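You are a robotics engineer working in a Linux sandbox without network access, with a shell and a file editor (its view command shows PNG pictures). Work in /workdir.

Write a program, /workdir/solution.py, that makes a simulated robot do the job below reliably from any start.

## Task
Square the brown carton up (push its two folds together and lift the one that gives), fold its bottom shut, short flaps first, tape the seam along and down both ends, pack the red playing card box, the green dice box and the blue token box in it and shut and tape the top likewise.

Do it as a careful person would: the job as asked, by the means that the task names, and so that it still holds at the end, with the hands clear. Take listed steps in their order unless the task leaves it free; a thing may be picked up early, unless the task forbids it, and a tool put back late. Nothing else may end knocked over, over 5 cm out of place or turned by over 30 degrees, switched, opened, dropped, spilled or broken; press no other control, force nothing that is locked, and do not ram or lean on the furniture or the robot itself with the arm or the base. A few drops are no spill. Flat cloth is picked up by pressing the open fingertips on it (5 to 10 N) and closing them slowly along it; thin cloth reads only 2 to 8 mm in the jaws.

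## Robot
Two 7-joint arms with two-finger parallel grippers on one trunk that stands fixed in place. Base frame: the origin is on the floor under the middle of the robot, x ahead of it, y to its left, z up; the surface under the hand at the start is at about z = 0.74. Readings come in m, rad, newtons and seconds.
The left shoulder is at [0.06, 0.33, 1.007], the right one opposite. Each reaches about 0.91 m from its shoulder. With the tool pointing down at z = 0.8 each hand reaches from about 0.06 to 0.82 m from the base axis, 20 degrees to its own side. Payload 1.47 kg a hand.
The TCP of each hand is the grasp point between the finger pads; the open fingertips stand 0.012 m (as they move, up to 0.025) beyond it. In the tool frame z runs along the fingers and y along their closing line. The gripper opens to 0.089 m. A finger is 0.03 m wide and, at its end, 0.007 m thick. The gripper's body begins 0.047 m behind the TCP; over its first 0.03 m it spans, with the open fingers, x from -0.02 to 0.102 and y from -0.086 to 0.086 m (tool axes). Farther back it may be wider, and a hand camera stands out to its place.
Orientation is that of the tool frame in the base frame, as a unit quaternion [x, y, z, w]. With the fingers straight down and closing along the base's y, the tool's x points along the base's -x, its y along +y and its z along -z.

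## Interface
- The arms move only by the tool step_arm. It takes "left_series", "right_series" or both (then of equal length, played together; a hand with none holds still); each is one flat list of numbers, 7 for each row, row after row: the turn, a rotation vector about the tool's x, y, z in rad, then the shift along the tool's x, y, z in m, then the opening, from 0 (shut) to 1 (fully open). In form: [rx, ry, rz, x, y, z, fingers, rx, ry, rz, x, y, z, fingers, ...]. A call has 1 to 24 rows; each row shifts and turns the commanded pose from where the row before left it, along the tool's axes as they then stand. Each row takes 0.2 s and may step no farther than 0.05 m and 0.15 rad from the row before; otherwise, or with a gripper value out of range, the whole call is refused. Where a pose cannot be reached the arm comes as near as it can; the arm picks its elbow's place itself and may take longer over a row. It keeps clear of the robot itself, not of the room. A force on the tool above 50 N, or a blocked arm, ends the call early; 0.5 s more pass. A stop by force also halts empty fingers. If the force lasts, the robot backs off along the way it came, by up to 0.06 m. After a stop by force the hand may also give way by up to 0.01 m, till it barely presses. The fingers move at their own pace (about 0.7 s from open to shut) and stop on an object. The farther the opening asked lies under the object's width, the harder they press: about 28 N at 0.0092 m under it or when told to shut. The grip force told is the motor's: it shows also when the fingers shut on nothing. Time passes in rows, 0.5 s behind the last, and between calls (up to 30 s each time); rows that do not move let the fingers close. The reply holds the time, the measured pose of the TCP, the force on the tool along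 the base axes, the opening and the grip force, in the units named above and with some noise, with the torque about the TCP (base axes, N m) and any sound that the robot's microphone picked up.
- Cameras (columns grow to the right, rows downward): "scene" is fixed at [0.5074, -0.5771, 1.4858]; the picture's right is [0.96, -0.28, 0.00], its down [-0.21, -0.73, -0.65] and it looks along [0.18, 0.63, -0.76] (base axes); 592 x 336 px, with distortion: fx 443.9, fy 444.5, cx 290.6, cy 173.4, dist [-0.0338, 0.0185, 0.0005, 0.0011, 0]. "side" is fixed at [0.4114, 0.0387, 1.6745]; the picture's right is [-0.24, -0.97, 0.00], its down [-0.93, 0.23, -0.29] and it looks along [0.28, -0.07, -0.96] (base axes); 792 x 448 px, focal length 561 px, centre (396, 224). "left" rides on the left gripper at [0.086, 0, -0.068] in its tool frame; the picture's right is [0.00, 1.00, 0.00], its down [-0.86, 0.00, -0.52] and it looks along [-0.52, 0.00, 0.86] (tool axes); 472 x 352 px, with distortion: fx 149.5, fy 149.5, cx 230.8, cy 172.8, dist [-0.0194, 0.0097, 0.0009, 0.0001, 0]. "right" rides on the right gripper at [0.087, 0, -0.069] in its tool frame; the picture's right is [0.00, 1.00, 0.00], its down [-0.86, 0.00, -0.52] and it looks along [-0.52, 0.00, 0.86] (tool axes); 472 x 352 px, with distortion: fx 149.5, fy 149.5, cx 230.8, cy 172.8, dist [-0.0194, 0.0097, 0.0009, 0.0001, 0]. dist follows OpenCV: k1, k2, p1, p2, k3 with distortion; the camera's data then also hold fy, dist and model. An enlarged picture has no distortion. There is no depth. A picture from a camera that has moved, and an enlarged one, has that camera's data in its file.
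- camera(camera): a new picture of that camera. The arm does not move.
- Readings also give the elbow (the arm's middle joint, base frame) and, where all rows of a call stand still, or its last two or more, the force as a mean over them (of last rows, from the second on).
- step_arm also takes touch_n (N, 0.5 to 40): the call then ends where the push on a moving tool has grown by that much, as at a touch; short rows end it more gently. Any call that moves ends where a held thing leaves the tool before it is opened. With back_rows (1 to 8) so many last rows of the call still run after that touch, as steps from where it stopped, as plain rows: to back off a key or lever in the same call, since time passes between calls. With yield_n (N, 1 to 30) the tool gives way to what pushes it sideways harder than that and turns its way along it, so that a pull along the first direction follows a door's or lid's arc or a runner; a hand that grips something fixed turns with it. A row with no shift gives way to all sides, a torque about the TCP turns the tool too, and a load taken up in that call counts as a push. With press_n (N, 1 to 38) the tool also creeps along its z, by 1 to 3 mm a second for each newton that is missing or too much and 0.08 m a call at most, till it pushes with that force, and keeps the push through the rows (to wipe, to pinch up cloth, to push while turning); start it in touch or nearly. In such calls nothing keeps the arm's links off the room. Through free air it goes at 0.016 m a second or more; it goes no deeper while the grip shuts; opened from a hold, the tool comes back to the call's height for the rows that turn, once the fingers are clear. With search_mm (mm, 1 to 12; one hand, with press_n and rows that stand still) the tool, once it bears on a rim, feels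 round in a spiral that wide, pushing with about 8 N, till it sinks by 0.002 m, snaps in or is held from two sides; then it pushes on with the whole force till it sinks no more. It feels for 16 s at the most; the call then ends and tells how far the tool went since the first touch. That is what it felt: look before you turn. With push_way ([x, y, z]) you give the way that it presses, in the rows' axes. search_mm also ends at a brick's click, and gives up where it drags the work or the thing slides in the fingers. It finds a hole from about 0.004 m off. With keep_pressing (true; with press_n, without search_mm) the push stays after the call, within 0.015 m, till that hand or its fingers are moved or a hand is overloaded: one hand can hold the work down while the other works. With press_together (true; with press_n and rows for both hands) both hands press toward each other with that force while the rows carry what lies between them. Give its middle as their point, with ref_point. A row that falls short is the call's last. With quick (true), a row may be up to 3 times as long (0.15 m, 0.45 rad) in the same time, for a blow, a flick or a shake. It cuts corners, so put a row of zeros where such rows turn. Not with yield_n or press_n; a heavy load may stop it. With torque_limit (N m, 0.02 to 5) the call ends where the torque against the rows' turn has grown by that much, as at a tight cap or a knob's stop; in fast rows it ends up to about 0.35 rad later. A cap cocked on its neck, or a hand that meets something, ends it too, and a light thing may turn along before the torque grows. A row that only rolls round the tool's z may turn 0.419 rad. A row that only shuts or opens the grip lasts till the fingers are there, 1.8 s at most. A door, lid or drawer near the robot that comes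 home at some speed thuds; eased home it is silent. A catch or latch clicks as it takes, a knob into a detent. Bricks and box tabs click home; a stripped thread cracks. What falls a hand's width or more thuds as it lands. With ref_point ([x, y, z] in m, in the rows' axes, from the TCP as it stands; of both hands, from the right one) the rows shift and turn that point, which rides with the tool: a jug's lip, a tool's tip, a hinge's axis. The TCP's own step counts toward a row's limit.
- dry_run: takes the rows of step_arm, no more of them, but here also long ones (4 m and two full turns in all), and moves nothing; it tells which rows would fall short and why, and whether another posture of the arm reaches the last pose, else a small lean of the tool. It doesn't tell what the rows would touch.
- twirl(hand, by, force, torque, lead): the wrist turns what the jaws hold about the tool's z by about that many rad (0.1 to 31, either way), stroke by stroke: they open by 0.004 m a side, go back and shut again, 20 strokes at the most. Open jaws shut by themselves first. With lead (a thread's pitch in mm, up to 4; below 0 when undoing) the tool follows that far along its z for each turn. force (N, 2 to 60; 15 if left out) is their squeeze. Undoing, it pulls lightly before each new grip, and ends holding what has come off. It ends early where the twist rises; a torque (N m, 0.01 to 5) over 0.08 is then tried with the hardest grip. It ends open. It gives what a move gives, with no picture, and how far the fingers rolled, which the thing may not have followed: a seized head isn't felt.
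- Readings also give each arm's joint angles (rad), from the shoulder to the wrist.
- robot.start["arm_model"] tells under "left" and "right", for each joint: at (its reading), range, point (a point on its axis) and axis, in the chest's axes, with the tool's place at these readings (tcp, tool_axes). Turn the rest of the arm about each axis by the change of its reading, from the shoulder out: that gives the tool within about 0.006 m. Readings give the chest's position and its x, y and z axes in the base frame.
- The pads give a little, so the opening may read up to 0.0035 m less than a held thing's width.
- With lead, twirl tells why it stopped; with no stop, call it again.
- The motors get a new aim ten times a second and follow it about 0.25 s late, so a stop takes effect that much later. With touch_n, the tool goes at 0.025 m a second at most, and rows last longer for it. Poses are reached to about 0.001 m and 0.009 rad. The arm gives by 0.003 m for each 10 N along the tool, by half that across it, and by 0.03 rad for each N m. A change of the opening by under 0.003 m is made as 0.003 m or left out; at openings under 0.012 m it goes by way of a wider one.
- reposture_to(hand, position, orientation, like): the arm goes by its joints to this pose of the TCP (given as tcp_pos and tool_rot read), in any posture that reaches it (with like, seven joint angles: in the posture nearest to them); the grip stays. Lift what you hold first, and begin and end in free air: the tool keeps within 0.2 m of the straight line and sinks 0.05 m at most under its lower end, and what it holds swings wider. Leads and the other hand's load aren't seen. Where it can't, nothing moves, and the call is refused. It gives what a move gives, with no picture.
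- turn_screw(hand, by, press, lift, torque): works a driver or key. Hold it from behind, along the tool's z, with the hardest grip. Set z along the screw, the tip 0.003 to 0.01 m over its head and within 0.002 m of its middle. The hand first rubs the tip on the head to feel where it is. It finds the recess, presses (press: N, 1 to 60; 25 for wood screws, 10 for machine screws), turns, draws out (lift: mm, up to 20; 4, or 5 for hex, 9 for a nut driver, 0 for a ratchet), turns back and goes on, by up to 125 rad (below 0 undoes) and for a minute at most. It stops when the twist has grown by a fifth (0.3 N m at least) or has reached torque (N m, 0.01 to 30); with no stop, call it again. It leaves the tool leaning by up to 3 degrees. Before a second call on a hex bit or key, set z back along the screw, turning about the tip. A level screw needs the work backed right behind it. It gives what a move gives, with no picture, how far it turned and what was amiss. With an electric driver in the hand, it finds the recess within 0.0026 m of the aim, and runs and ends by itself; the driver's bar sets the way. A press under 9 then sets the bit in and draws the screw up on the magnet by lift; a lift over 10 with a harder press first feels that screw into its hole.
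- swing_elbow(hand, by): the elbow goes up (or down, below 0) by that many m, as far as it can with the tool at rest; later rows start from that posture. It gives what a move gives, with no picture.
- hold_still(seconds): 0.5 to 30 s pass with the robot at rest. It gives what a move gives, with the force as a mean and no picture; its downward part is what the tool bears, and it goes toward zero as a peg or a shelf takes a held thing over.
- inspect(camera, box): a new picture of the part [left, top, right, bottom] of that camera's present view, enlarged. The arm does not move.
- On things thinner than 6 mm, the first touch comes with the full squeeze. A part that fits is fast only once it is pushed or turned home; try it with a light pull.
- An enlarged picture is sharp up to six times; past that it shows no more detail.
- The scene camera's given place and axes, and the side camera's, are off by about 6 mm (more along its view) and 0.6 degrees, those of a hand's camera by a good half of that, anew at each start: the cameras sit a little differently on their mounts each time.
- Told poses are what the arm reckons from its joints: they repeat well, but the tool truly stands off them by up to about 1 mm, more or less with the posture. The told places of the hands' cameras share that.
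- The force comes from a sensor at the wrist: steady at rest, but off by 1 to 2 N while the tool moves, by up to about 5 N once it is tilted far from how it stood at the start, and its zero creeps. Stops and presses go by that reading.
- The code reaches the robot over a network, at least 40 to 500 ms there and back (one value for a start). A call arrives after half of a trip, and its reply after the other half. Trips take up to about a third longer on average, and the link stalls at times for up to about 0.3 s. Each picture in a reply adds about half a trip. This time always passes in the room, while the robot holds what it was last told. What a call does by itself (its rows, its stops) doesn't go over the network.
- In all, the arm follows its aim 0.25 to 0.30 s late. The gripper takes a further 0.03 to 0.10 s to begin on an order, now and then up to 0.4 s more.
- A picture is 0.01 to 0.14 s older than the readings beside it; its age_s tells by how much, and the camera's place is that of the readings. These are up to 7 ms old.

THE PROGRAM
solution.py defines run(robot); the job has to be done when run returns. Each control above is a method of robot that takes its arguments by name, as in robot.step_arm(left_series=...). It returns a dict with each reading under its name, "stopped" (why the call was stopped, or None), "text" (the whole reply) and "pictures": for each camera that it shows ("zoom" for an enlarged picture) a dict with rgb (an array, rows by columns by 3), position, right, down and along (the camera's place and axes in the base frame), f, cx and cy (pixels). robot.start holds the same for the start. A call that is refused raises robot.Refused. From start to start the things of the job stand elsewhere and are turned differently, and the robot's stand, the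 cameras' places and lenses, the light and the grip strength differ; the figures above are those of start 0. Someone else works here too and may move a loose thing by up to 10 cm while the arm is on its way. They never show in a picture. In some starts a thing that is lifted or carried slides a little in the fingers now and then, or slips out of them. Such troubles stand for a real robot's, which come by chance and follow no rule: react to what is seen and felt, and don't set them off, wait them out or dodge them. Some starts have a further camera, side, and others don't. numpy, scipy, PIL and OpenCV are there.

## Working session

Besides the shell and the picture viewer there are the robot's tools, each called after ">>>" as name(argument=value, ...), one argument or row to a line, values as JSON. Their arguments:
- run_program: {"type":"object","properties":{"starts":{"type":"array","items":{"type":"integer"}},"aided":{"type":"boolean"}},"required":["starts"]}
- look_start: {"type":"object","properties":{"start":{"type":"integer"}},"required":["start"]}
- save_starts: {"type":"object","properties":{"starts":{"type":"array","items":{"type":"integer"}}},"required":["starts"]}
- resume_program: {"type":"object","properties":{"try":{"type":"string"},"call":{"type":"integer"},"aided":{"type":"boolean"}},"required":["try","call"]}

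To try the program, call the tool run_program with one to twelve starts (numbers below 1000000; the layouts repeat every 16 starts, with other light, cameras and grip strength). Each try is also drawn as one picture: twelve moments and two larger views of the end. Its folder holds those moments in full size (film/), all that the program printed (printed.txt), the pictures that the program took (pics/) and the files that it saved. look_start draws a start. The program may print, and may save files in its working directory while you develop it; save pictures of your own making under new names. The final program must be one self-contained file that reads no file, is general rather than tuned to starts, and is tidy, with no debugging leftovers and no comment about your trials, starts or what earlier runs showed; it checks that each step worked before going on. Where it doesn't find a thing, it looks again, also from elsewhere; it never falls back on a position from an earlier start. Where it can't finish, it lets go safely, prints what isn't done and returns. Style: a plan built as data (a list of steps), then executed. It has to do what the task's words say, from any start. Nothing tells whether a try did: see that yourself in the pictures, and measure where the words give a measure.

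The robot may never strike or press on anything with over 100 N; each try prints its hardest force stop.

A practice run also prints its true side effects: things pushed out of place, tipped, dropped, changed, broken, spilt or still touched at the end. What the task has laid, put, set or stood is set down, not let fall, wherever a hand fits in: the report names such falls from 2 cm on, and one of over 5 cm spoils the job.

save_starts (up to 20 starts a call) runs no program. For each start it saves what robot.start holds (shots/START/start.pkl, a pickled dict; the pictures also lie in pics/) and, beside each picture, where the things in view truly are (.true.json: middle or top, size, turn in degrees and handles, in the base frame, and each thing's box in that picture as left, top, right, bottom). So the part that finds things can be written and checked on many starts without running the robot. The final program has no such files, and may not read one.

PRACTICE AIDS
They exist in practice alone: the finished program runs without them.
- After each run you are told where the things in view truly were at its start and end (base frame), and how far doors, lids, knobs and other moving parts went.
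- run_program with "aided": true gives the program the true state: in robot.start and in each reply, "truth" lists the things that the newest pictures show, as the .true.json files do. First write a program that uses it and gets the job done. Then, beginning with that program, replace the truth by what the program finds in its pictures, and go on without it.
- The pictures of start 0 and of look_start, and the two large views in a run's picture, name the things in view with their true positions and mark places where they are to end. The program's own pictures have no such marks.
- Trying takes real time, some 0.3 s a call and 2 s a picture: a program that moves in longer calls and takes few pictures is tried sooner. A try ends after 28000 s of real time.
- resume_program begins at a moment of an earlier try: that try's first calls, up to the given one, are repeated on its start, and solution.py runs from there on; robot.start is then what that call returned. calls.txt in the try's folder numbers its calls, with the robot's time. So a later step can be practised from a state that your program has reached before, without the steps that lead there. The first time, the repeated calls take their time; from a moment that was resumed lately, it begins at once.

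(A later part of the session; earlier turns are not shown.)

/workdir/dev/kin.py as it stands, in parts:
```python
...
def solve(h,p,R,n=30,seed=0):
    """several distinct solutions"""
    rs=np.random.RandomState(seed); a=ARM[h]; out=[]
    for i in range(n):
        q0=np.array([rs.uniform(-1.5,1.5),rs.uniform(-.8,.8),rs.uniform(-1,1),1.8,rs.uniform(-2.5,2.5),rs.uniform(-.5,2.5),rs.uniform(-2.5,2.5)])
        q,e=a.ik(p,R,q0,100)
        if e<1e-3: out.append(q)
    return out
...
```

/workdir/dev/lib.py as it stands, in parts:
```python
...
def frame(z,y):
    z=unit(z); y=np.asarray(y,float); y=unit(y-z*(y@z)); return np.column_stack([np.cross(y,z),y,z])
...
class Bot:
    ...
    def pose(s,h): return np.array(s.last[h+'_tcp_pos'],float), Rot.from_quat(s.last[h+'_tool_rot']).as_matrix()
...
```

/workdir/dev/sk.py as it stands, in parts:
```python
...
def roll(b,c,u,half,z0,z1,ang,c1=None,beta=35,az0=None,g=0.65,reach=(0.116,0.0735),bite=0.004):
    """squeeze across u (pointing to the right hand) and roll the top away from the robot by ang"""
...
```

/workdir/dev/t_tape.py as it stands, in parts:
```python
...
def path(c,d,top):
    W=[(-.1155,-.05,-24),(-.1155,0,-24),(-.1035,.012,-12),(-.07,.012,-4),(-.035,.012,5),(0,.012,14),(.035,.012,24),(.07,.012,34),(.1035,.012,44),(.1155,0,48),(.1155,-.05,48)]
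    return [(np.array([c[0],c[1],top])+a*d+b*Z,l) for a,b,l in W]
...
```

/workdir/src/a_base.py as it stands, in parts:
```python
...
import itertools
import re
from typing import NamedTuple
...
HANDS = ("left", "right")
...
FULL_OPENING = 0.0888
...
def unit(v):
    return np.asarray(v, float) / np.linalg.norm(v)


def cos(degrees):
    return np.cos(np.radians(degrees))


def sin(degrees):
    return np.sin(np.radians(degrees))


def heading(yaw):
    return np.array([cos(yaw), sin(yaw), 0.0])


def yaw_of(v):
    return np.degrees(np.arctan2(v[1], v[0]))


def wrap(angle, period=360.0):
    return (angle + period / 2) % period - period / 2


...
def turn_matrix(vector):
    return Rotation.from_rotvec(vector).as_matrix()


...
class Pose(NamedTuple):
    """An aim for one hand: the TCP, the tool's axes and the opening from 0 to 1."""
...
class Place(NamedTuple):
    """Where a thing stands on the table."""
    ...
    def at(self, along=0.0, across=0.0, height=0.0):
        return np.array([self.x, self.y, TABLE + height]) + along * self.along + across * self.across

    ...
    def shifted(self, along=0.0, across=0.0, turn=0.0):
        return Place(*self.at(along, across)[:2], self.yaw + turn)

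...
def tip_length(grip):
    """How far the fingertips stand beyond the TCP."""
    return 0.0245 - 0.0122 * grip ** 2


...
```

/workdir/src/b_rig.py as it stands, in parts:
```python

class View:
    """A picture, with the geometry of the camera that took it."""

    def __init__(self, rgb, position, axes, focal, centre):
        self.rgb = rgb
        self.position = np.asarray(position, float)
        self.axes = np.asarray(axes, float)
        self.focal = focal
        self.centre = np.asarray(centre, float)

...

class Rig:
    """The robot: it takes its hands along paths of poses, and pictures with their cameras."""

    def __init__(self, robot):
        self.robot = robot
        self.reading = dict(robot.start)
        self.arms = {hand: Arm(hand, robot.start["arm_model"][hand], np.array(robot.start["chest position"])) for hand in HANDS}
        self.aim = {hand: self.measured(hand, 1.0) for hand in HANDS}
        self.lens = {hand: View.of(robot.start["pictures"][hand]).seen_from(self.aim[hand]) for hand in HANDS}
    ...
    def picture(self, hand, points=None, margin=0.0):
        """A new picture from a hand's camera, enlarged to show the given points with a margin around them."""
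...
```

```bash
cd /workdir
python - <<'E'
import re
s=open('/workdir/src/b_rig.py').read()
i=s.index('class View:'); j=s.index('class Rig:')
open('/workdir/src/e_rig.py','w').write('\n\n# ---------------------------------------------------------------------------- the robot\n\n'+s[j:])
E
rm src/b_rig.py
cat > src/b_shapes.py <<'E'


# ---------------------------------------------------------------------------- the things

BOARD = 0.0035                    # the carton: its board's thickness,
LENGTH, WIDTH = 0.2, 0.14         # its inside,
LONG_HINGE, SHORT_HINGE = 0.0455, 0.041  # the flaps' hinges above its middle,
FLAP = 0.071                      # and the flaps' length
END, FLANK = LENGTH / 2 + BOARD, WIDTH / 2 + BOARD  # its outer faces from its middle
LID = LONG_HINGE + BOARD / 2
MIDDLE = {"lying": FLANK, "on flaps": LONG_HINGE + FLAP, "upright": LID}  # the height of its middle in each stance

BOXES = {"red": (0.058, 0.089, 0.020), "green": (0.052, 0.055, 0.036), "blue": (0.055, 0.070, 0.032)}

GUN_MIDDLE = 0.029                # the gun as it lies, its nose toward +x
GUN_HANDLE = np.array([-0.089, -0.016, GUN_MIDDLE])
GUN_ROLL = np.array([0.036, 0.010, GUN_MIDDLE])
GUN_ROLLER = np.array([0.1415, -0.0505, GUN_MIDDLE])
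ROLLER_RADIUS = 0.012


class Block(NamedTuple):
    """A cuboid. With rings, a drum that shows these circles (radius, height) in place of its edges."""
    centre: np.ndarray
    half: tuple
    axes: np.ndarray = np.eye(3)
    rings: tuple = ()

    def placed(self, rot, shift):
        return self._replace(centre=rot @ self.centre + shift, axes=rot @ self.axes)

    def outline(self, spacing):
        """Points on the edges and the edges' directions, in the block's own axes."""
        points, tangents = [], []
        for radius, height in self.rings:
            for angle in np.arange(0, 360, np.degrees(spacing / radius)):
                points.append(radius * heading(angle) + height * Z)
                tangents.append(heading(angle + 90))
        for axis in range(0 if self.rings else 3):
            count = int(2 * self.half[axis] / spacing)
            for share, one, other in itertools.product((np.arange(count) + 0.5) / max(count, 1), (-1, 1), (-1, 1)):
                points.append(np.roll([2 * share - 1, one, other], axis) * self.half)
                tangents.append(np.eye(3)[axis])
        return np.reshape(points, (-1, 3)), np.reshape(tangents, (-1, 3))

    def hides(self, points, eye):
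        """Which points lie behind or in the block, as seen from an eye."""
        start = (points - self.centre) @ self.axes
        ray = (eye - points) @ self.axes + 1e-9
        half = np.array(self.half) - 0.0004
        near, far = (-half - start) / ray, (half - start) / ray
        return np.maximum(np.minimum(near, far).max(-1), 0) < np.minimum(np.maximum(near, far).min(-1), 1)


def carton_blocks(stance, square=90.0, upper=(0, 0, 0, 0)):
    """The four walls, the upper flaps and the lower ones, each in the order near, right, far, left."""
    slant = WIDTH * heading(square)
    corners = np.array([0 * X, LENGTH * X, LENGTH * X + slant, slant]) - (LENGTH * X + slant) / 2
    walls, flaps = [], {1: [], -1: []}
    for index, (start, end) in enumerate(zip(corners, np.roll(corners, -1, 0))):
        along, half = unit(end - start), np.linalg.norm(end - start) / 2
        out, hinge = np.cross(along, Z), (LONG_HINGE, SHORT_HINGE)[index % 2]
        middle = (start + end + out * BOARD) / 2
        walls.append(Block(middle, (half, BOARD / 2, hinge), np.column_stack([along, out, Z])))
        for way, fold in ((1, upper[index]), (-1, 90 * (stance == "upright"))):
            reach = way * Z * cos(fold) - out * sin(fold)
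            flaps[way].append(Block(middle + way * hinge * Z + reach * FLAP / 2, (half - 0.003, BOARD / 2, FLAP / 2),
                                    np.column_stack([along, np.cross(along, reach), reach])))
    blocks = walls + flaps[1] + flaps[-1]
    if stance == "lying":
        return [block.placed(np.column_stack([X, Z, -Y]), np.array([slant[0] / 2, 0, slant[1] / 2 + BOARD])) for block in blocks]
    return [block.placed(np.eye(3), MIDDLE[stance] * Z) for block in blocks]


def box_blocks(colour):
    half = np.array(BOXES[colour]) / 2
    return [Block(half[2] * Z, tuple(half))]


def gun_blocks():
    return [Block(GUN_HANDLE, (0.0645, 0.0105, 0.015)),
            Block(GUN_ROLL, (0.042, 0.042, 0.024), rings=((0.052, 0.024), (0.052, -0.024), (0.033, 0.026))),
            Block(GUN_ROLLER, (0.009, 0.009, 0.025), rings=((ROLLER_RADIUS, 0.025),))]


def hand_blocks(pose):
    """The room that a hand takes: its fingers, their knuckles, its body, its camera and the wrist."""
    spread, tip = pose.grip * FULL_OPENING / 2, tip_length(pose.grip)
    blocks = [Block(np.array([0, 0, -0.098]), (0.038, 0.052, 0.054)), Block(np.array([0, 0, -0.22]), (0.045, 0.045, 0.07)),
              Block(np.array([-0.045, 0, -0.1]), (0.013, 0.03, 0.02))]
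    for side in (-1, 1):
        blocks += [Block(np.array([0, side * (spread + 0.007), tip - 0.025]), (0.017, 0.009, 0.027)),
                   Block(np.array([0, side * (spread + 0.02), tip - 0.07]), (0.022, 0.026, 0.028))]
    return [block.placed(pose.rot, pose.pos) for block in blocks]
E
cat > src/c_sight.py <<'E'


# ---------------------------------------------------------------------------- pictures

class View:
    """A picture, the geometry of the camera that took it, and the blocks that stood in its way."""

    def __init__(self, rgb, position, axes, focal, centre, in_the_way=()):
        self.rgb = rgb
        self.position = np.asarray(position, float)
        self.axes = np.asarray(axes, float)
        self.focal = focal
        self.centre = np.asarray(centre, float)
        self.in_the_way = list(in_the_way)

    @classmethod
    def of(cls, picture):
        return cls(picture["rgb"], picture["position"], [picture[key] for key in ("right", "down", "along")],
                   picture["f"], (picture["cx"] - 0.5, picture["cy"] - 0.5))

    @property
    def size(self):
        return np.array(self.rgb.shape[1::-1])

    def placed(self, rot, shift):
        return View(self.rgb, rot @ self.position + shift, self.axes @ rot.T, self.focal, self.centre,
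                    [block.placed(rot, shift) for block in self.in_the_way])

    def project(self, points):
        local = (np.asarray(points) - self.position) @ self.axes.T
        return self.centre + self.focal * local[..., :2] / np.maximum(local[..., 2:], 1e-3)

    def shows(self, points, blocks=()):
        pixels = self.project(points)
        seen = np.all((pixels > 2) & (pixels < self.size - 3), -1)
        for block in (*self.in_the_way, *blocks):
            seen &= ~block.hides(points, self.position)
        return seen

    @cached_property
    def tones(self):
        """Brightness, red against green, and green against blue, all as logarithms."""
        red, green, blue = np.log(cv2.GaussianBlur(np.float32(self.rgb), (0, 0), 0.7) + 10).transpose(2, 0, 1)
        return np.dstack([(red + 2 * green + blue) / 4, red - green, green - blue])

    def tones_at(self, points):
        return sample(self.tones, self.project(points))

    def edge_maps(self, blur):
        """For each of twelve directions, how near each pixel is to an edge that runs across it."""
        tones = cv2.GaussianBlur(self.tones * EDGE_WEIGHTS, (0, 0), 0.8)
        right, down = cv2.Scharr(tones, -1, 1, 0) / 32, cv2.Scharr(tones, -1, 0, 1) / 32
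        slopes = [np.linalg.norm(right * np.float32(cos(a)) + down * np.float32(sin(a)), axis=-1) for a in range(0, 180, 15)]
        disc = cv2.getStructuringElement(cv2.MORPH_ELLIPSE, (2 * int(blur) + 1,) * 2)
        maps = [np.maximum(slope - 1.5 * slopes[index - 6], 0) for index, slope in enumerate(slopes)]
        maps = [cv2.GaussianBlur(cv2.dilate(edge / (edge + 0.03), disc), (0, 0), blur / 2 + 0.5) for edge in maps]
        return np.array([edge - cv2.GaussianBlur(edge, (0, 0), 4 * blur + 8) / 2 for edge in maps])


EDGE_WEIGHTS = np.float32([1.0, 2.0, 1.0])


def sample(image, pixels):
    flat = np.float32(pixels).reshape(len(pixels), -1, 2)
    return cv2.remap(image, flat, None, cv2.INTER_LINEAR, borderMode=cv2.BORDER_REPLICATE).reshape(*pixels.shape[:-1], -1)


class Fit(NamedTuple):
    """A thing as it was found: its place, the angles that give its shape, and how much of its outline was there."""
    place: Place
    angles: np.ndarray
    support: float


class Outline:
    """The edges of a thing's blocks, to be matched with the edges in pictures."""

    def __init__(self, build, angles=(), spacing=0.008):
        self.build = build
        self.angles = np.array(angles, float)
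        outlines = [block.outline(spacing) for block in build(*angles)]
        self.owner = np.concatenate([[index] * len(points) for index, (points, _) in enumerate(outlines)]).astype(int)
        self.points, self.tangents = (np.concatenate(part) for part in zip(*outlines))

    def placed(self, place, angles):
        """The blocks, the points and the edges' directions in the base frame."""
        blocks = [block.placed(place.axes, place.at()) for block in self.build(*angles)]
        centres, axes = (np.array([getattr(block, part) for block in blocks])[self.owner] for part in ("centre", "axes"))
        return blocks, centres + np.einsum("nij,nj->ni", axes, self.points), np.einsum("nij,nj->ni", axes, self.tangents)

    def search(self, views, guess, reach, turn, step=0.005, turn_step=3):
        """The best place on a grid around a guess."""
        offsets = np.arange(-reach, reach + step / 2, step)
        shifts = np.array([(x, y, 0) for x in offsets for y in offsets], np.float32)
        maps = [view.edge_maps(0.5 * step * view.focal / np.linalg.norm(guess.at() - view.position)) for view in views]
        best = (-np.inf, guess)
        for yaw in guess.yaw + np.arange(-turn, turn + turn_step / 2, turn_step):
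            blocks, points, tangents = self.placed(guess._replace(yaw=yaw), self.angles)
            scores = np.zeros(len(shifts))
            for view, edges in zip(views, maps):
                own = ~np.any([block.hides(points, view.position) for block in blocks], 0)
                normals = edge_normals(view, points[own], tangents[own])
                bins = np.round(np.degrees(np.arctan2(normals[:, 1], normals[:, 0])) / 15).astype(int) % 12
                pixels = np.round(view.project(points[own] + shifts[:, None])).astype(int)
                inside = np.all((pixels >= 0) & (pixels < view.size), -1)
                column, row = np.clip(pixels, 0, view.size - 1).transpose(2, 0, 1)
                scores += (edges[bins, row, column] * inside).sum(1) / np.sqrt(own.sum())
            x, y, _ = shifts[scores.argmax()]
            best = max(best, (scores.max(), Place(guess.x + x, guess.y + y, yaw)))
        return best[1]

    def matches(self, view, place, angles, window):
        """Which points are in view, and for those the nearest clear edge: its pixel, normal and weight."""
        blocks, points, tangents = self.placed(place, angles)
        seen = np.flatnonzero(view.shows(points, blocks))
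        if not len(seen):
            return seen, np.zeros((0, 2)), np.zeros((0, 2)), np.zeros(0)
        pixels, normals = view.project(points[seen]), edge_normals(view, points[seen], tangents[seen])
        spread = max(1.5, window * view.focal / np.linalg.norm(place.at() - view.position))
        offsets = np.arange(-np.ceil(2 * spread) - 1, np.ceil(2 * spread) + 1.1, 0.5)
        lines = pixels[:, None] + offsets[:, None] * normals[:, None]
        tones = sum(sample(view.tones, lines + side * normals[:, None, ::-1] * (1, -1)) for side in (-1.5, 0, 1.5)) / 3
        slope = np.linalg.norm((tones[:, 2:] - tones[:, :-2]) * EDGE_WEIGHTS, axis=-1)
        before, here, after = slope[:, :-2], slope[:, 1:-1], slope[:, 2:]
        clear = (here >= before) * (here > after) * here ** 2 / (here ** 2 + 0.04 ** 2) * here ** 0.25
        pick = np.arange(len(seen)), (clear * np.exp(-(offsets[2:-2] / spread) ** 2 / 2)).argmax(1)
        peak = 0.25 * (after[pick] - before[pick]) / np.maximum(2 * here[pick] - before[pick] - after[pick], 1e-6)
        found = offsets[2:-2][pick[1]] + np.clip(peak, -0.25, 0.25)
        return seen, pixels + found[:, None] * normals, normals, (clear[pick] > 0) * here[pick] ** 2 / (here[pick] ** 2 + 0.03 ** 2)

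    def refine(self, views, place, angles=None, windows=(0.004, 0.003, 0.002, 0.001, 0.001)):
        """Moves and bends the outline onto the nearest edges."""
        state = np.r_[place, self.angles if angles is None else angles]
        units = np.r_[0.001, 0.001, 0.5, np.ones(len(state) - 3)]
        for window in windows:
            matched = [self.matches(view, Place(*state[:3]), state[3:], window) for view in views]

            def misses(change):
                trial = state + change * units
                points = self.placed(Place(*trial[:3]), trial[3:])[1]
                return np.concatenate([((view.project(points[seen]) - pixels) * normals).sum(1)
                                       for view, (seen, pixels, normals, _) in zip(views, matched)])

            weights = np.concatenate([match[3] for match in matched])
            miss = misses(0)
            slopes = np.array([misses(change) - miss for change in np.eye(len(state))]).T
            change = np.zeros(len(state))
            for scale in (4, 2, 1, 1):
                trust = weights / (1 + ((miss + slopes @ change) / scale) ** 2)
                change = -np.linalg.solve(slopes.T @ (slopes * trust[:, None]) + 0.05 * np.eye(len(state)), slopes.T @ (trust * miss))
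            state = state + change * units
        support = np.sum(weights * (np.abs(miss + slopes @ change) < 1.5)) / max(len(weights), 30)
        return Fit(Place(*state[:3]), state[3:], support)


def edge_normals(view, points, tangents):
    along = view.project(points + 0.001 * tangents) - view.project(points)
    return along[:, ::-1] * (1, -1) / (np.linalg.norm(along, axis=1, keepdims=True) + 1e-9)
E
sed -i 's/^import re$/import re\nfrom functools import cached_property/' src/a_base.py
cat > dev/off.py <<'E'
"""offline helpers: from off import *"""
import glob,pickle,time,sys
exec(''.join(open(f).read() for f in sorted(glob.glob('/workdir/src/*.py'))))
np.set_printoptions(precision=4, suppress=True, linewidth=170)
def load(f):
    d=pickle.load(open(f,'rb')); V=[]
    for v in d['views']:
        if 'in_the_way' in v: w=View(v['rgb'],v['position'],v['axes'],v['focal'],v['centre'],[Block(*b) for b in v['in_the_way']])
        else: w=View(v['rgb'],v['position'],v['axes'],v['focal'],v['centre']-0.5,hand_blocks(Pose(*v['pose'])))
        w.pose=Pose(*v['pose']); w.hand=v.get('hand'); V.append(w)
    d['views']=V; return d
def shots(pat): return sorted(glob.glob('/workdir/runs/'+pat+'.pkl'))
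def tplace(T,k):
    if k=='flat':
        if 'brown carton' in T: k='brown carton'
        else:
            F=T['front bottom flap']; u=-unit(np.array(F['axis'])*[1,1,0]); o=np.array(F['pivot'])+0.0455*np.cross(Z,u); return Place(o[0],o[1],yaw_of(u))
    k={'red':'red playing card box','green':'green dice box','blue':'blue token box','gun':'red tape gun'}.get(k,k)
    return Place(*T[k]['centre'][:2],T[k]['yaw'])
def err(a,b,per=360): return '%5.1f %5.1f %5.1f'%(1e3*(a.x-b.x),1e3*(a.y-b.y),wrap(a.yaw-b.yaw,per))
def draw(view,o=None,place=None,angles=None,k=2,col=(0,255,255)):
    im=cv2.resize(np.ascontiguousarray(view.rgb[...,::-1]).astype(np.uint8),None,fx=k,fy=k,interpolation=cv2.INTER_CUBIC)
    if o is not None:
        B,P,_=o.placed(place,o.angles if angles is None else angles)
        for p in view.project(P[view.shows(P,B)]): cv2.circle(im,tuple(int(x) for x in np.round(((p+0.5)*k-0.5)*16)),16,col,-1,cv2.LINE_AA,4)
    return im
def mont(ims,cols=2,out='/workdir/m.png'):
    h=max(i.shape[0] for i in ims); w=max(i.shape[1] for i in ims); R=(len(ims)+cols-1)//cols; M=np.zeros((h*R,w*cols,3),np.uint8)
    for n,i in enumerate(ims): M[n//cols*h:n//cols*h+i.shape[0],n%cols*w:n%cols*w+i.shape[1]]=i
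    cv2.imwrite(out,M)
E
cat > /tmp/t.py <<'E'
import sys; sys.path.insert(0,'/workdir/dev')
from off import *
o=Outline(lambda:carton_blocks('lying',2.0)); ims=[]
for f in shots('039*/*flat'):
    d=load(f); t=tplace(d['all'],'flat')
    for v in d['views']:
        t0=time.time(); p=o.search([v],t.shifted(0.01,-0.008,4),0.02,9); r=o.refine([v],p); print(f[14:26],err(p,t),'|',err(r.place,t),'%.2f %.2fs'%(r.support,time.time()-t0))
        ims.append(draw(v,o,r.place))
G=Outline(gun_blocks,spacing=0.005)
for f in shots('039*/*gun'):
    d=load(f); t=tplace(d['all'],'gun'); v=d['views'][0]; r=G.refine([v],G.search([v],t,0.02,9)); print(err(r.place,t),r.support); ims.append(draw(v,G,r.place))
mont([ims[2],ims[9],ims[-1],ims[-2]])
E
python /tmp/t.py
```

```text
039_start16/  -0.3  -2.6   1.0 |  -2.1  -2.1   0.3 0.82 0.42s
039_start16/   4.7   2.4   1.0 |   3.1   2.7   0.3 0.58 0.36s
039_start16/  -5.3  -2.6   1.0 |  -2.9  -1.9   0.4 0.76 0.38s
039_start16/  -0.3   2.4   1.0 |   0.0   4.7   0.3 0.59 0.36s
039_start16/  -5.3   2.4   1.0 |  -3.7   0.1   0.2 0.79 0.38s
039_start16/  -0.3   2.4   1.0 |  -1.2   3.2   0.2 0.60 0.38s
039_start17/   4.5  -1.5   1.0 |   4.4  -1.0  -0.0 0.83 0.35s
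039_start17/   4.5   3.5   1.0 |   5.5   4.5  -0.2 0.86 0.36s
039_start17/   4.5  -1.5   1.0 |   3.4  -2.6  -0.2 0.73 0.39s
039_start17/  -0.5   8.5   1.0 |   1.6   6.3  -0.1 0.82 0.37s
039_start17/  -0.5  -6.5   1.0 |  -0.1  -4.1  -0.1 0.85 0.36s
039_start17/  -5.5   8.5   1.0 |  -2.6   6.5  -0.2 0.86 0.38s
039_start18/   0.7  -2.1   1.0 |   0.7  -0.5  -0.3 0.74 0.36s
039_start18/   0.7   2.9   1.0 |  -0.8   1.6   0.1 0.81 0.35s
039_start18/   0.7  -2.1   1.0 |  -0.2  -1.5  -0.3 0.73 0.37s
039_start18/  -4.3   2.9   1.0 |  -2.1   1.6   0.2 0.70 0.37s
039_start18/  -4.3  -2.1   1.0 |  -1.5  -0.8  -0.3 0.81 0.36s
039_start18/  -4.3  -2.1   1.0 |  -3.2   0.5   0.1 0.74 0.33s
039_start20/   2.2  -0.1   1.0 |  -0.1  -1.5  -0.0 0.75 0.33s
039_start20/   2.2  -5.1   1.0 |   2.9  -3.3  -0.1 0.58 0.33s
039_start20/  -2.8  -0.1   1.0 |  -0.2  -1.7  -0.3 0.68 0.34s
039_start20/   2.2  -0.1   1.0 |   3.5  -1.3  -0.3 0.49 0.34s
039_start20/  -2.8  -0.1   1.0 |  -1.6  -0.4  -0.2 0.77 0.35s
039_start20/   2.2  -0.1   1.0 |   3.0   0.7  -0.3 0.56 0.34s
 -6.2  -4.5   0.0 0.52145374
 -6.4  -0.2   0.5 0.65162265
  2.3   0.2  -0.7 0.49598044
```

View /workdir/m.png

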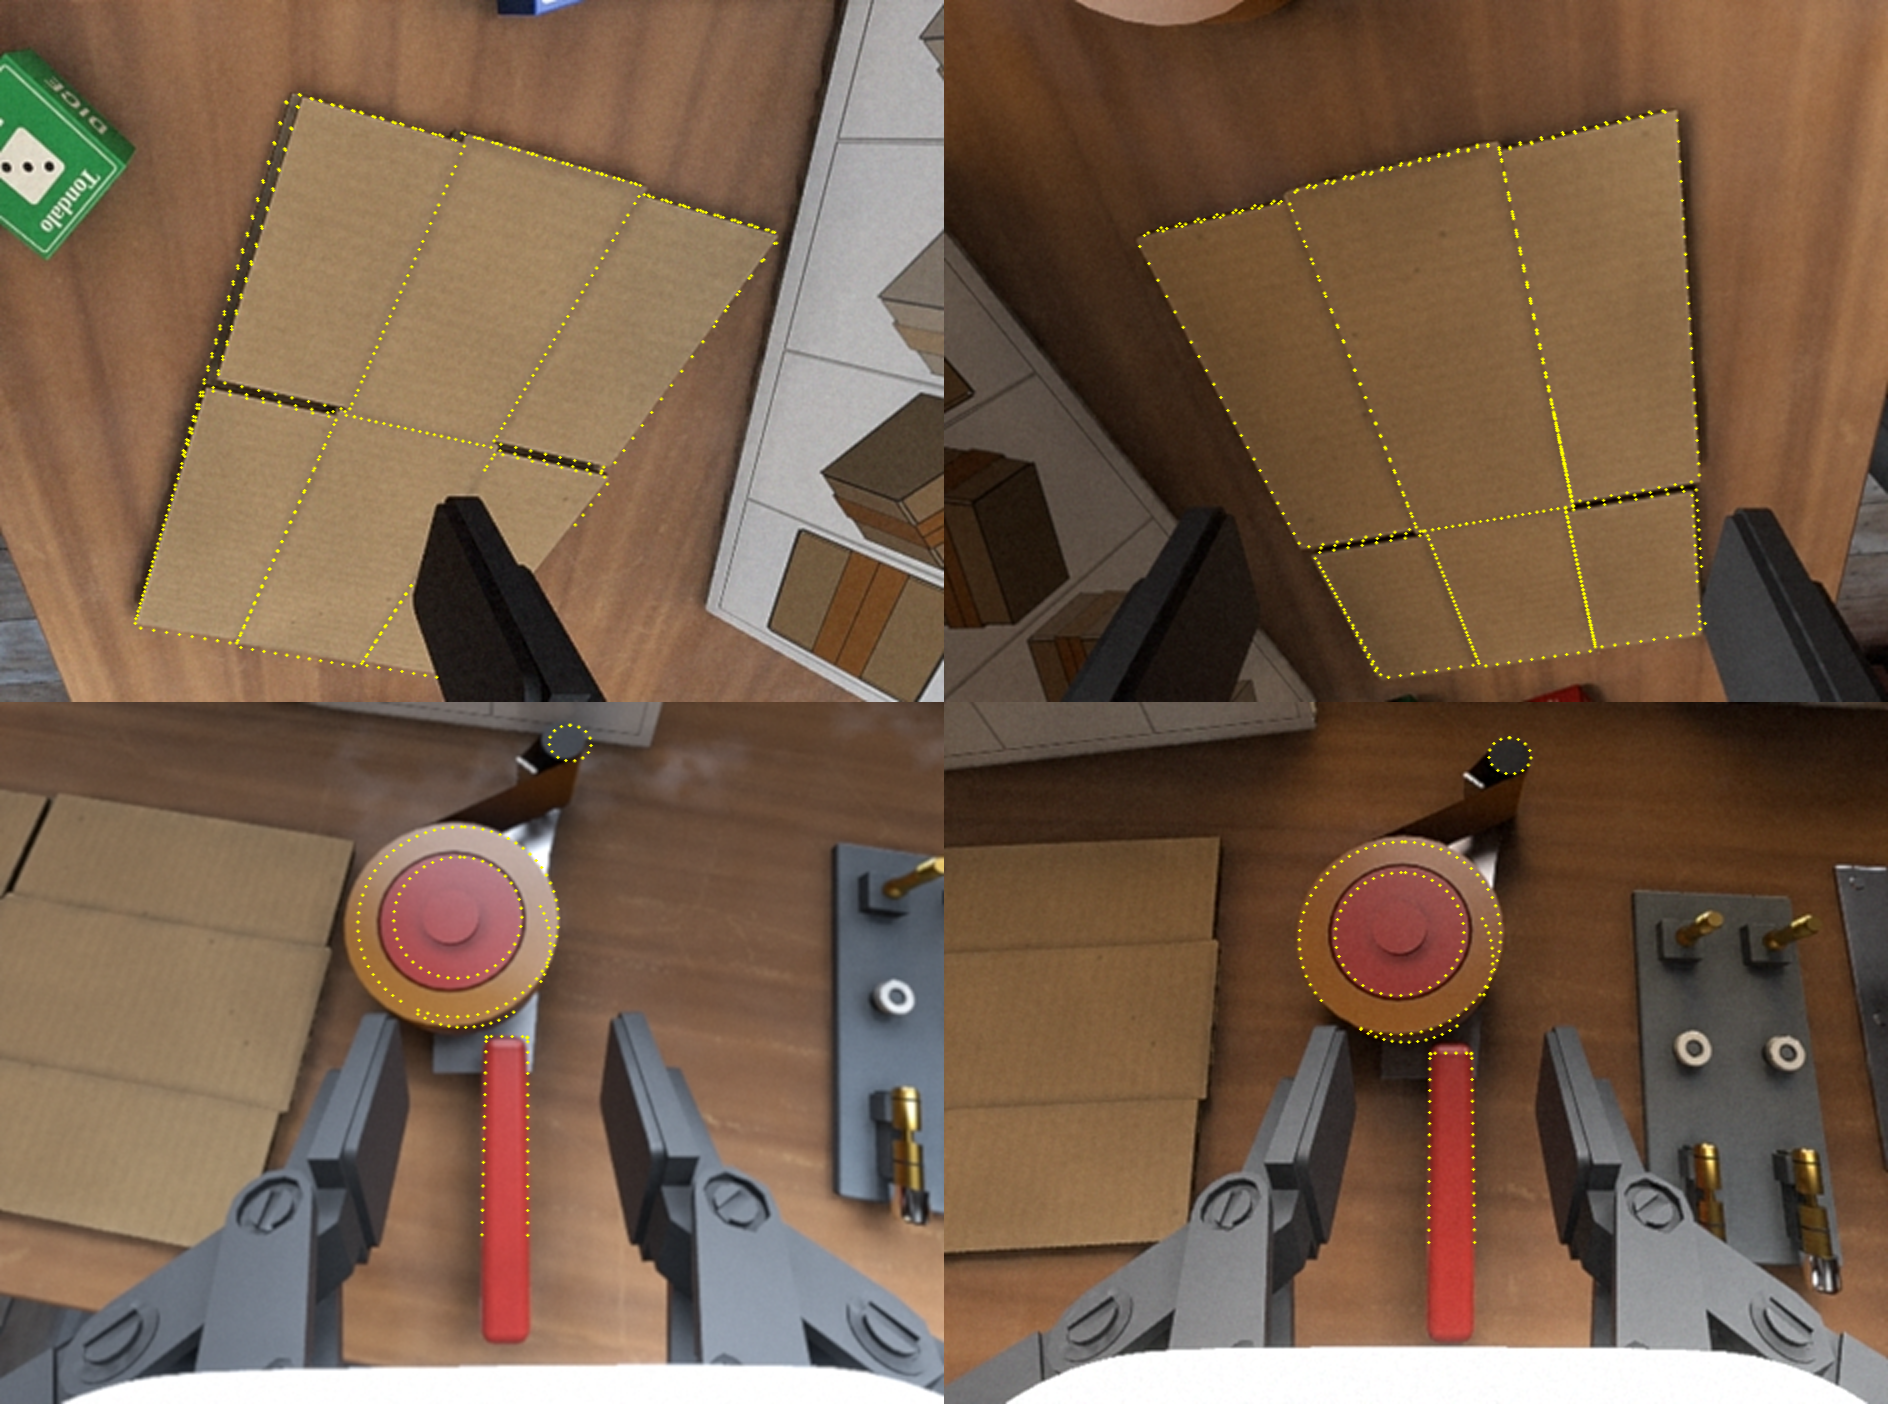

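```bash
cd /workdir; cat >> src/c_sight.py <<'E'


def corrected(view, pose, error):
    """A view from a hand's camera, given how far that camera sits off its told place in the tool's axes."""
    rot = turn_matrix(pose.rot @ error[3:])
    return View(view.rgb, view.position + pose.rot @ error[:3], view.axes @ rot.T, view.focal, view.centre, view.in_the_way)


def mount_errors(shots, outline):
    """The errors of the hand cameras' mounts, from shots (hand, pose, view, fit) of one thing at rest."""
    matched = [outline.matches(view, fit.place, fit.angles, 0.001) for _, _, view, fit in shots]
    usual = np.tile([0.0025] * 3 + [0.004] * 3, (2, 1))
    first = shots[0][3]

    def misses(state):
        errors = dict(zip(HANDS, state[3:].reshape(2, 6) * usual))
        points = outline.placed(Place(*(first.place + state[:3] * (0.001, 0.001, 0.5))), first.angles)[1]
        parts = [0.25 * weights * ((corrected(view, pose, errors[hand]).project(points[seen]) - pixels) * normals).sum(1)
                 for (hand, pose, view, _), (seen, pixels, normals, weights) in zip(shots, matched)]
        return np.concatenate([*parts, 0.5 * state[3:]])

    state = least_squares(misses, np.zeros(15), loss="soft_l1", f_scale=0.3, diff_step=1e-3).x
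    return dict(zip(HANDS, state[3:].reshape(2, 6) * usual))
E
cat > /tmp/t.py <<'E'
import sys; sys.path.insert(0,'/workdir/dev')
from off import *
o=Outline(lambda:carton_blocks('lying',2.0)); ims=[]; CAL={}
for f in shots('039*/*flat'):
    d=load(f); t=tplace(d['all'],'flat'); t0=time.time(); E={h:np.zeros(6) for h in HANDS}
    for it in range(2):
        S=[]
        for h,v in zip(HANDS*3,d['views']):
            w=corrected(v,v.pose,E[h]); S.append((h,v.pose,w,o.refine([w],o.search([w],t,0.015,3))))
        e=mount_errors(S,o); E={h:E[h]+e[h] for h in HANDS}
        V=[corrected(v,v.pose,E[h]) for h,v in zip(HANDS*3,d['views'])]; r=o.refine(V,t)
        print(f[14:26],{h:np.round(E[h]*1e3,1) for h in HANDS},err(r.place,t),'%.2f'%r.support,'%.1fs'%(time.time()-t0))
    print('     ',' | '.join(err(o.refine([v],t).place,t) for v in V))
    CAL[f.split('/')[3]]=E
    for k in ('red','green','blue','gun'):
        for g in glob.glob(f[:f.rindex('/')]+'/*%s.pkl'%k):
            d=load(g); t=tplace(d['all'],k); v=d['views'][0]; v=corrected(v,v.pose,E['right' if k=='gun' else 'left'])
            O=Outline(gun_blocks if k=='gun' else lambda:box_blocks(k),spacing=0.004); r=O.refine([v],O.search([v],t,0.015,6,0.002)); print('     ',k,err(r.place,t),'%.2f'%r.support); ims.append(draw(v,O,t if k=='gun' else r.place,k=1 if k!='gun' else 1))
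pickle.dump(CAL,open('/workdir/dev/cal.pkl','wb'))
mont(ims,4)
E
python /tmp/t.py
```

```text
039_start16/ {'left': array([ 3.5,  0.8, -0. , -1.9, -5.6, -1.7]), 'right': array([ 3.5, -0.1,  4.4, -0.9,  0.3, -4.9])}  -1.2   0.1   0.4 0.79 2.6s
039_start16/ {'left': array([ 3.6,  0.9, -0.1, -1.8, -6. , -1. ]), 'right': array([ 3.3,  0.2,  5.1, -0.7,  1. , -3.9])}  -1.2  -0.1   0.4 0.80 4.9s
       -1.1  -0.1   0.3 |  -1.1  -0.2   0.5 |  -1.1  -0.0   0.4 |  -1.6   0.0   0.5 |  -1.4  -0.0   0.3 |  -1.3  -0.3   0.4
      red   0.2   0.2   0.4 0.90
      green  -0.0   0.6   0.2 0.80
      blue  -1.1  -0.2   0.1 0.64
      gun  -0.9  -2.2   0.2 0.57
039_start17/ {'left': array([ 0.6, -3.5,  1.2, -2.8,  7.6,  2.2]), 'right': array([ 3.9,  1.2,  0.7, -0.8,  5.7,  0.1])}   0.2   0.5  -0.2 0.88 2.6s
039_start17/ {'left': array([ 0.9, -3.6,  1.8, -3.1,  6.8,  2.2]), 'right': array([ 3.8,  1.2,  1. , -0.9,  5.8,  0.1])}   0.2   0.6  -0.2 0.88 5.0s
        0.2   0.5  -0.1 |   0.3   0.5  -0.2 |   0.3   0.6  -0.2 |   0.1   0.5  -0.1 |   0.1   0.6  -0.2 |   0.2   0.5  -0.2
      red  -2.1   0.8  -0.4 0.71
      green   0.3   1.0  -0.1 0.87
      blue  -0.4  -0.4  -0.2 0.98
      gun  -1.4  -0.6   0.5 0.63
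039_start18/ {'left': array([ 2.2, -1.1,  1.2, -1.5, -2. , -2.2]), 'right': array([ 2.2,  0. , -0.9,  1.3, -1.7,  3.6])}  -0.5   0.4  -0.1 0.76 2.5s
039_start18/ {'left': array([ 2.3, -1.1,  1.3, -1.6, -2.4, -2.2]), 'right': array([ 2.4,  0.1, -0.8,  1.5, -2.3,  3.5])}  -0.5   0.4  -0.1 0.76 5.0s
       -0.4   0.5  -0.1 |  -0.4   0.3  -0.1 |  -0.5   0.4  -0.2 |  -0.5   0.4  -0.1 |  -0.6   0.5  -0.1 |  -0.9   0.2  -0.1
039_start20/ {'left': array([ 1.2,  0.1,  2.4, -2.2, -0.3,  3.4]), 'right': array([-2.7,  3.1,  4.3, -0.9,  0.4,  2. ])}  -0.6   0.2  -0.3 0.75 2.4s
039_start20/ {'left': array([ 1.4,  0.4,  3. , -1.7, -1.2,  3.8]), 'right': array([-3.3,  1.4,  5.1, -5.3,  2. ,  2.1])}  -0.5   0.2  -0.3 0.77 4.8s
       -0.5   0.2  -0.3 |  -0.5   0.1  -0.3 |  -0.4   0.2  -0.3 |  -0.4   0.2  -0.3 |  -0.6   0.3  -0.4 |  -0.6   0.2  -0.3
      red  -1.0  -0.2  -0.4 0.69
      green  -1.3  -0.6  -0.1 0.74
      blue  -1.7   0.3   0.2 0.76
      gun  -1.0  -1.2   0.0 0.55
```

View /workdir/m.png

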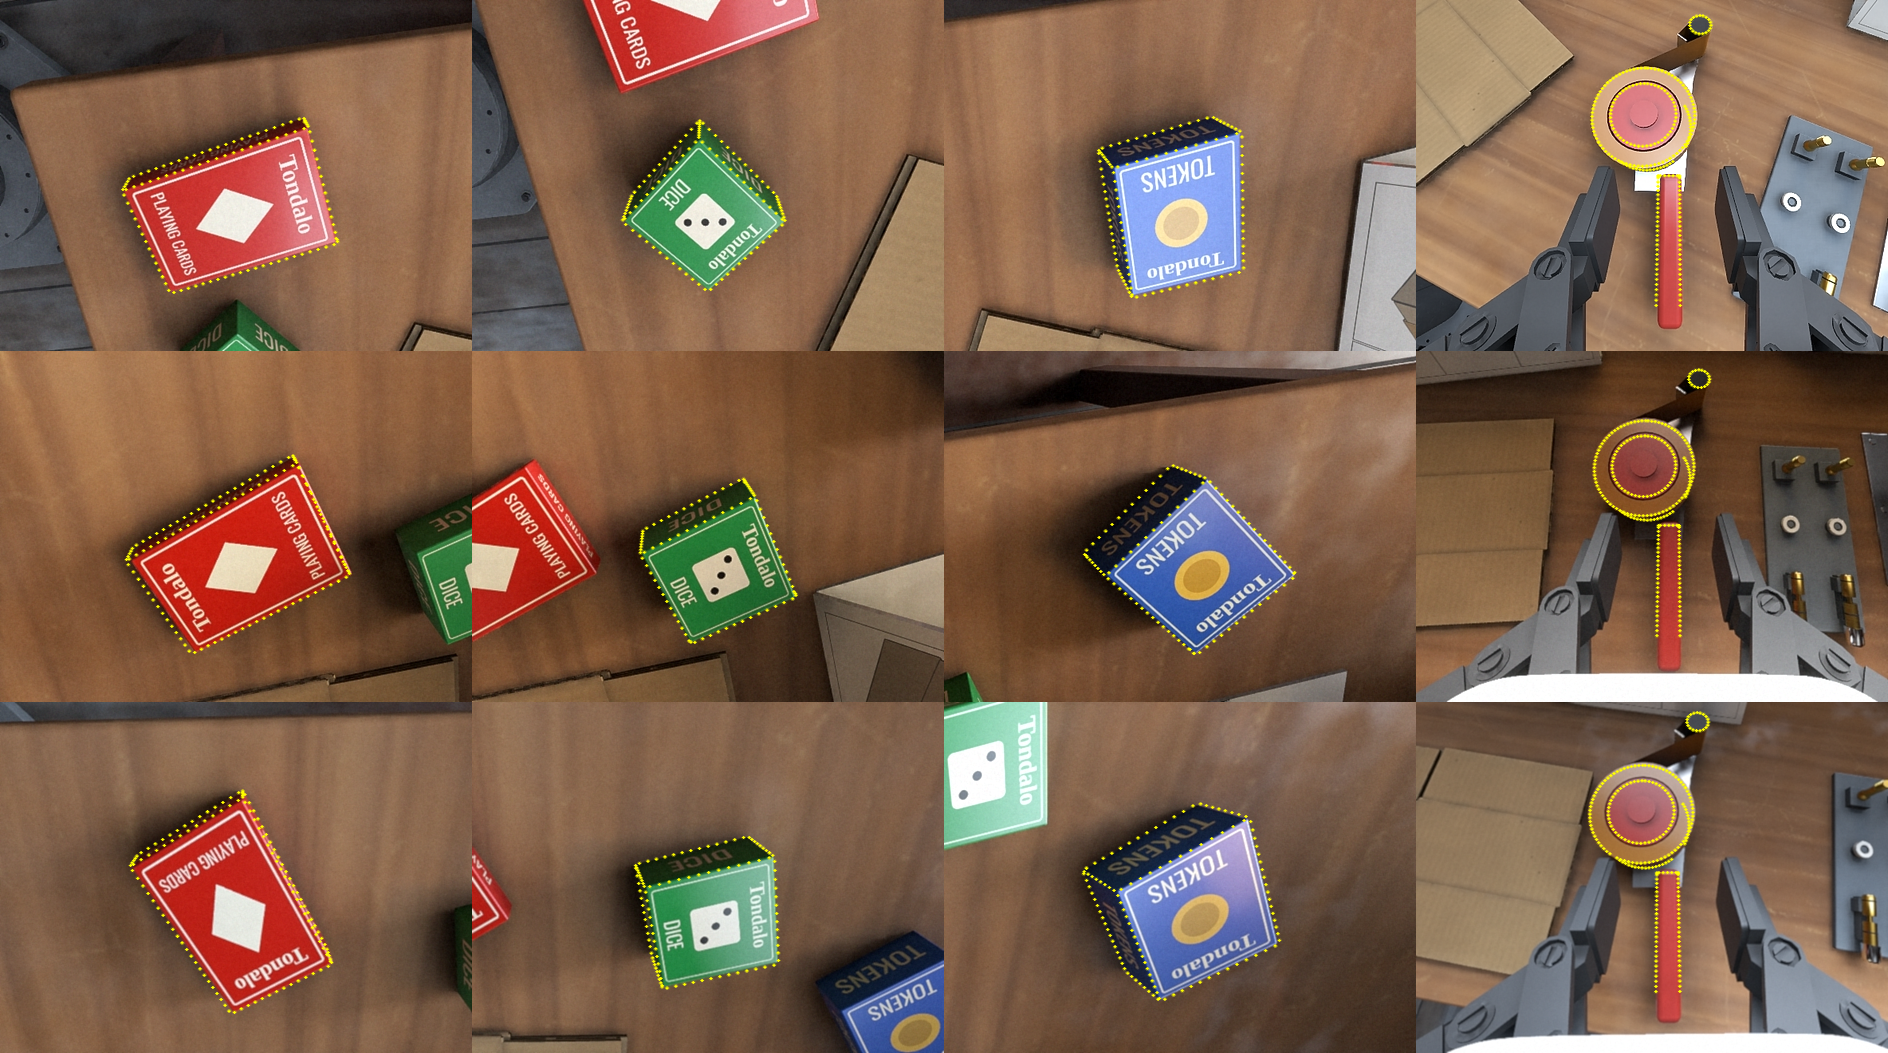

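```bash
cd /workdir; cat > /tmp/t.py <<'E'
import sys; sys.path.insert(0,'/workdir/dev')
from off import *
CAL=pickle.load(open('/workdir/dev/cal.pkl','rb'))
def gb(a,b,c,d,e,f,g,h,i,j):
    a,b,c,d,e,f,g,h,i,j=np.array([a,b,c,d,e,f,g,h,i,j])*1e-3
    return [Block(GUN_HANDLE+[e,f,0], (0.0645+i, 0.0105+j, 0.013)),
            Block(GUN_ROLL+[a,b,0], (0.042, 0.042, 0.024), rings=((0.053+c, 0.024), (0.036+d, 0.024))),
            Block(GUN_ROLLER+[g,h,0], (0.009, 0.009, 0.025), rings=((ROLLER_RADIUS, 0.025),))]
class O2(Outline):
    def placed(s,place,angles):
        o=[b.outline(1) for b in []]; B=s.build(*angles); B0=s.build(*s.angles); P=s.points.copy()
        m=s.owner==0; P[m]*=np.array(B[0].half)/np.array(B0[0].half)
        for k in (0,1):
            m=(s.owner==1)&(np.abs(np.hypot(*s.points[:,:2].T)-B0[1].rings[k][0])<1e-4); P[m,:2]*=B[1].rings[k][0]/B0[1].rings[k][0]
        old=s.points; s.points=P; r=Outline.placed(s,s.fix,angles); s.points=old; return r
for f in shots('039*/*gun'):
    d=load(f); v=d['views'][0]; v=corrected(v,v.pose,CAL[f.split('/')[3]]['right']); v.in_the_way=[]; o=O2(gb,np.zeros(10),0.003); o.fix=tplace(d['all'],'gun'); r=o.refine([v],o.fix,windows=(.002,.002,.001,.001)); print(np.round(r.angles,1),r.support)
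ims=[]; res=0.004
G=np.stack(np.broadcast_arrays(np.arange(1.0,0.15,-res)[:,None],np.arange(0.4,-0.9,-res)[None],0.745),-1)
for f in shots('03[89]*/*survey')[1:]:
    d=load(f); S=0;W=0
    for v in d['views']:
        m=v.shows(G.reshape(-1,3)).reshape(G.shape[:2]); w=m/np.linalg.norm(G-v.position,axis=-1)**8; S=S+v.tones_at(G)*w[...,None]; W=W+w
    T=S/(W[...,None]+1e-9)
    g=lambda a,lo,hi:cv2.cvtColor(np.uint8(np.clip((a-lo)/(hi-lo),0,1)*255),cv2.COLOR_GRAY2BGR)
    ims+=[np.hstack([g(T[...,1]-T[...,2],-.5,.7),g(T[...,1]+T[...,2],-.3,1.3)])]
mont(ims,3)
E
python /tmp/t.py
```

```text
[-0.3 -0.8  0.9 -0.2  0.9 -0.4 -0.5 -0.3  0.7 -1.2] 0.9691803
[ 0.9  0.   1.1 -0.3 -0.6 -1.   0.3  0.9 -1.2  0.1] 0.9593924
[ 1.3 -0.3  1.4  1.5  0.3 -0.9  0.3  0.2 -2.1 -0.1] 0.9626916
```

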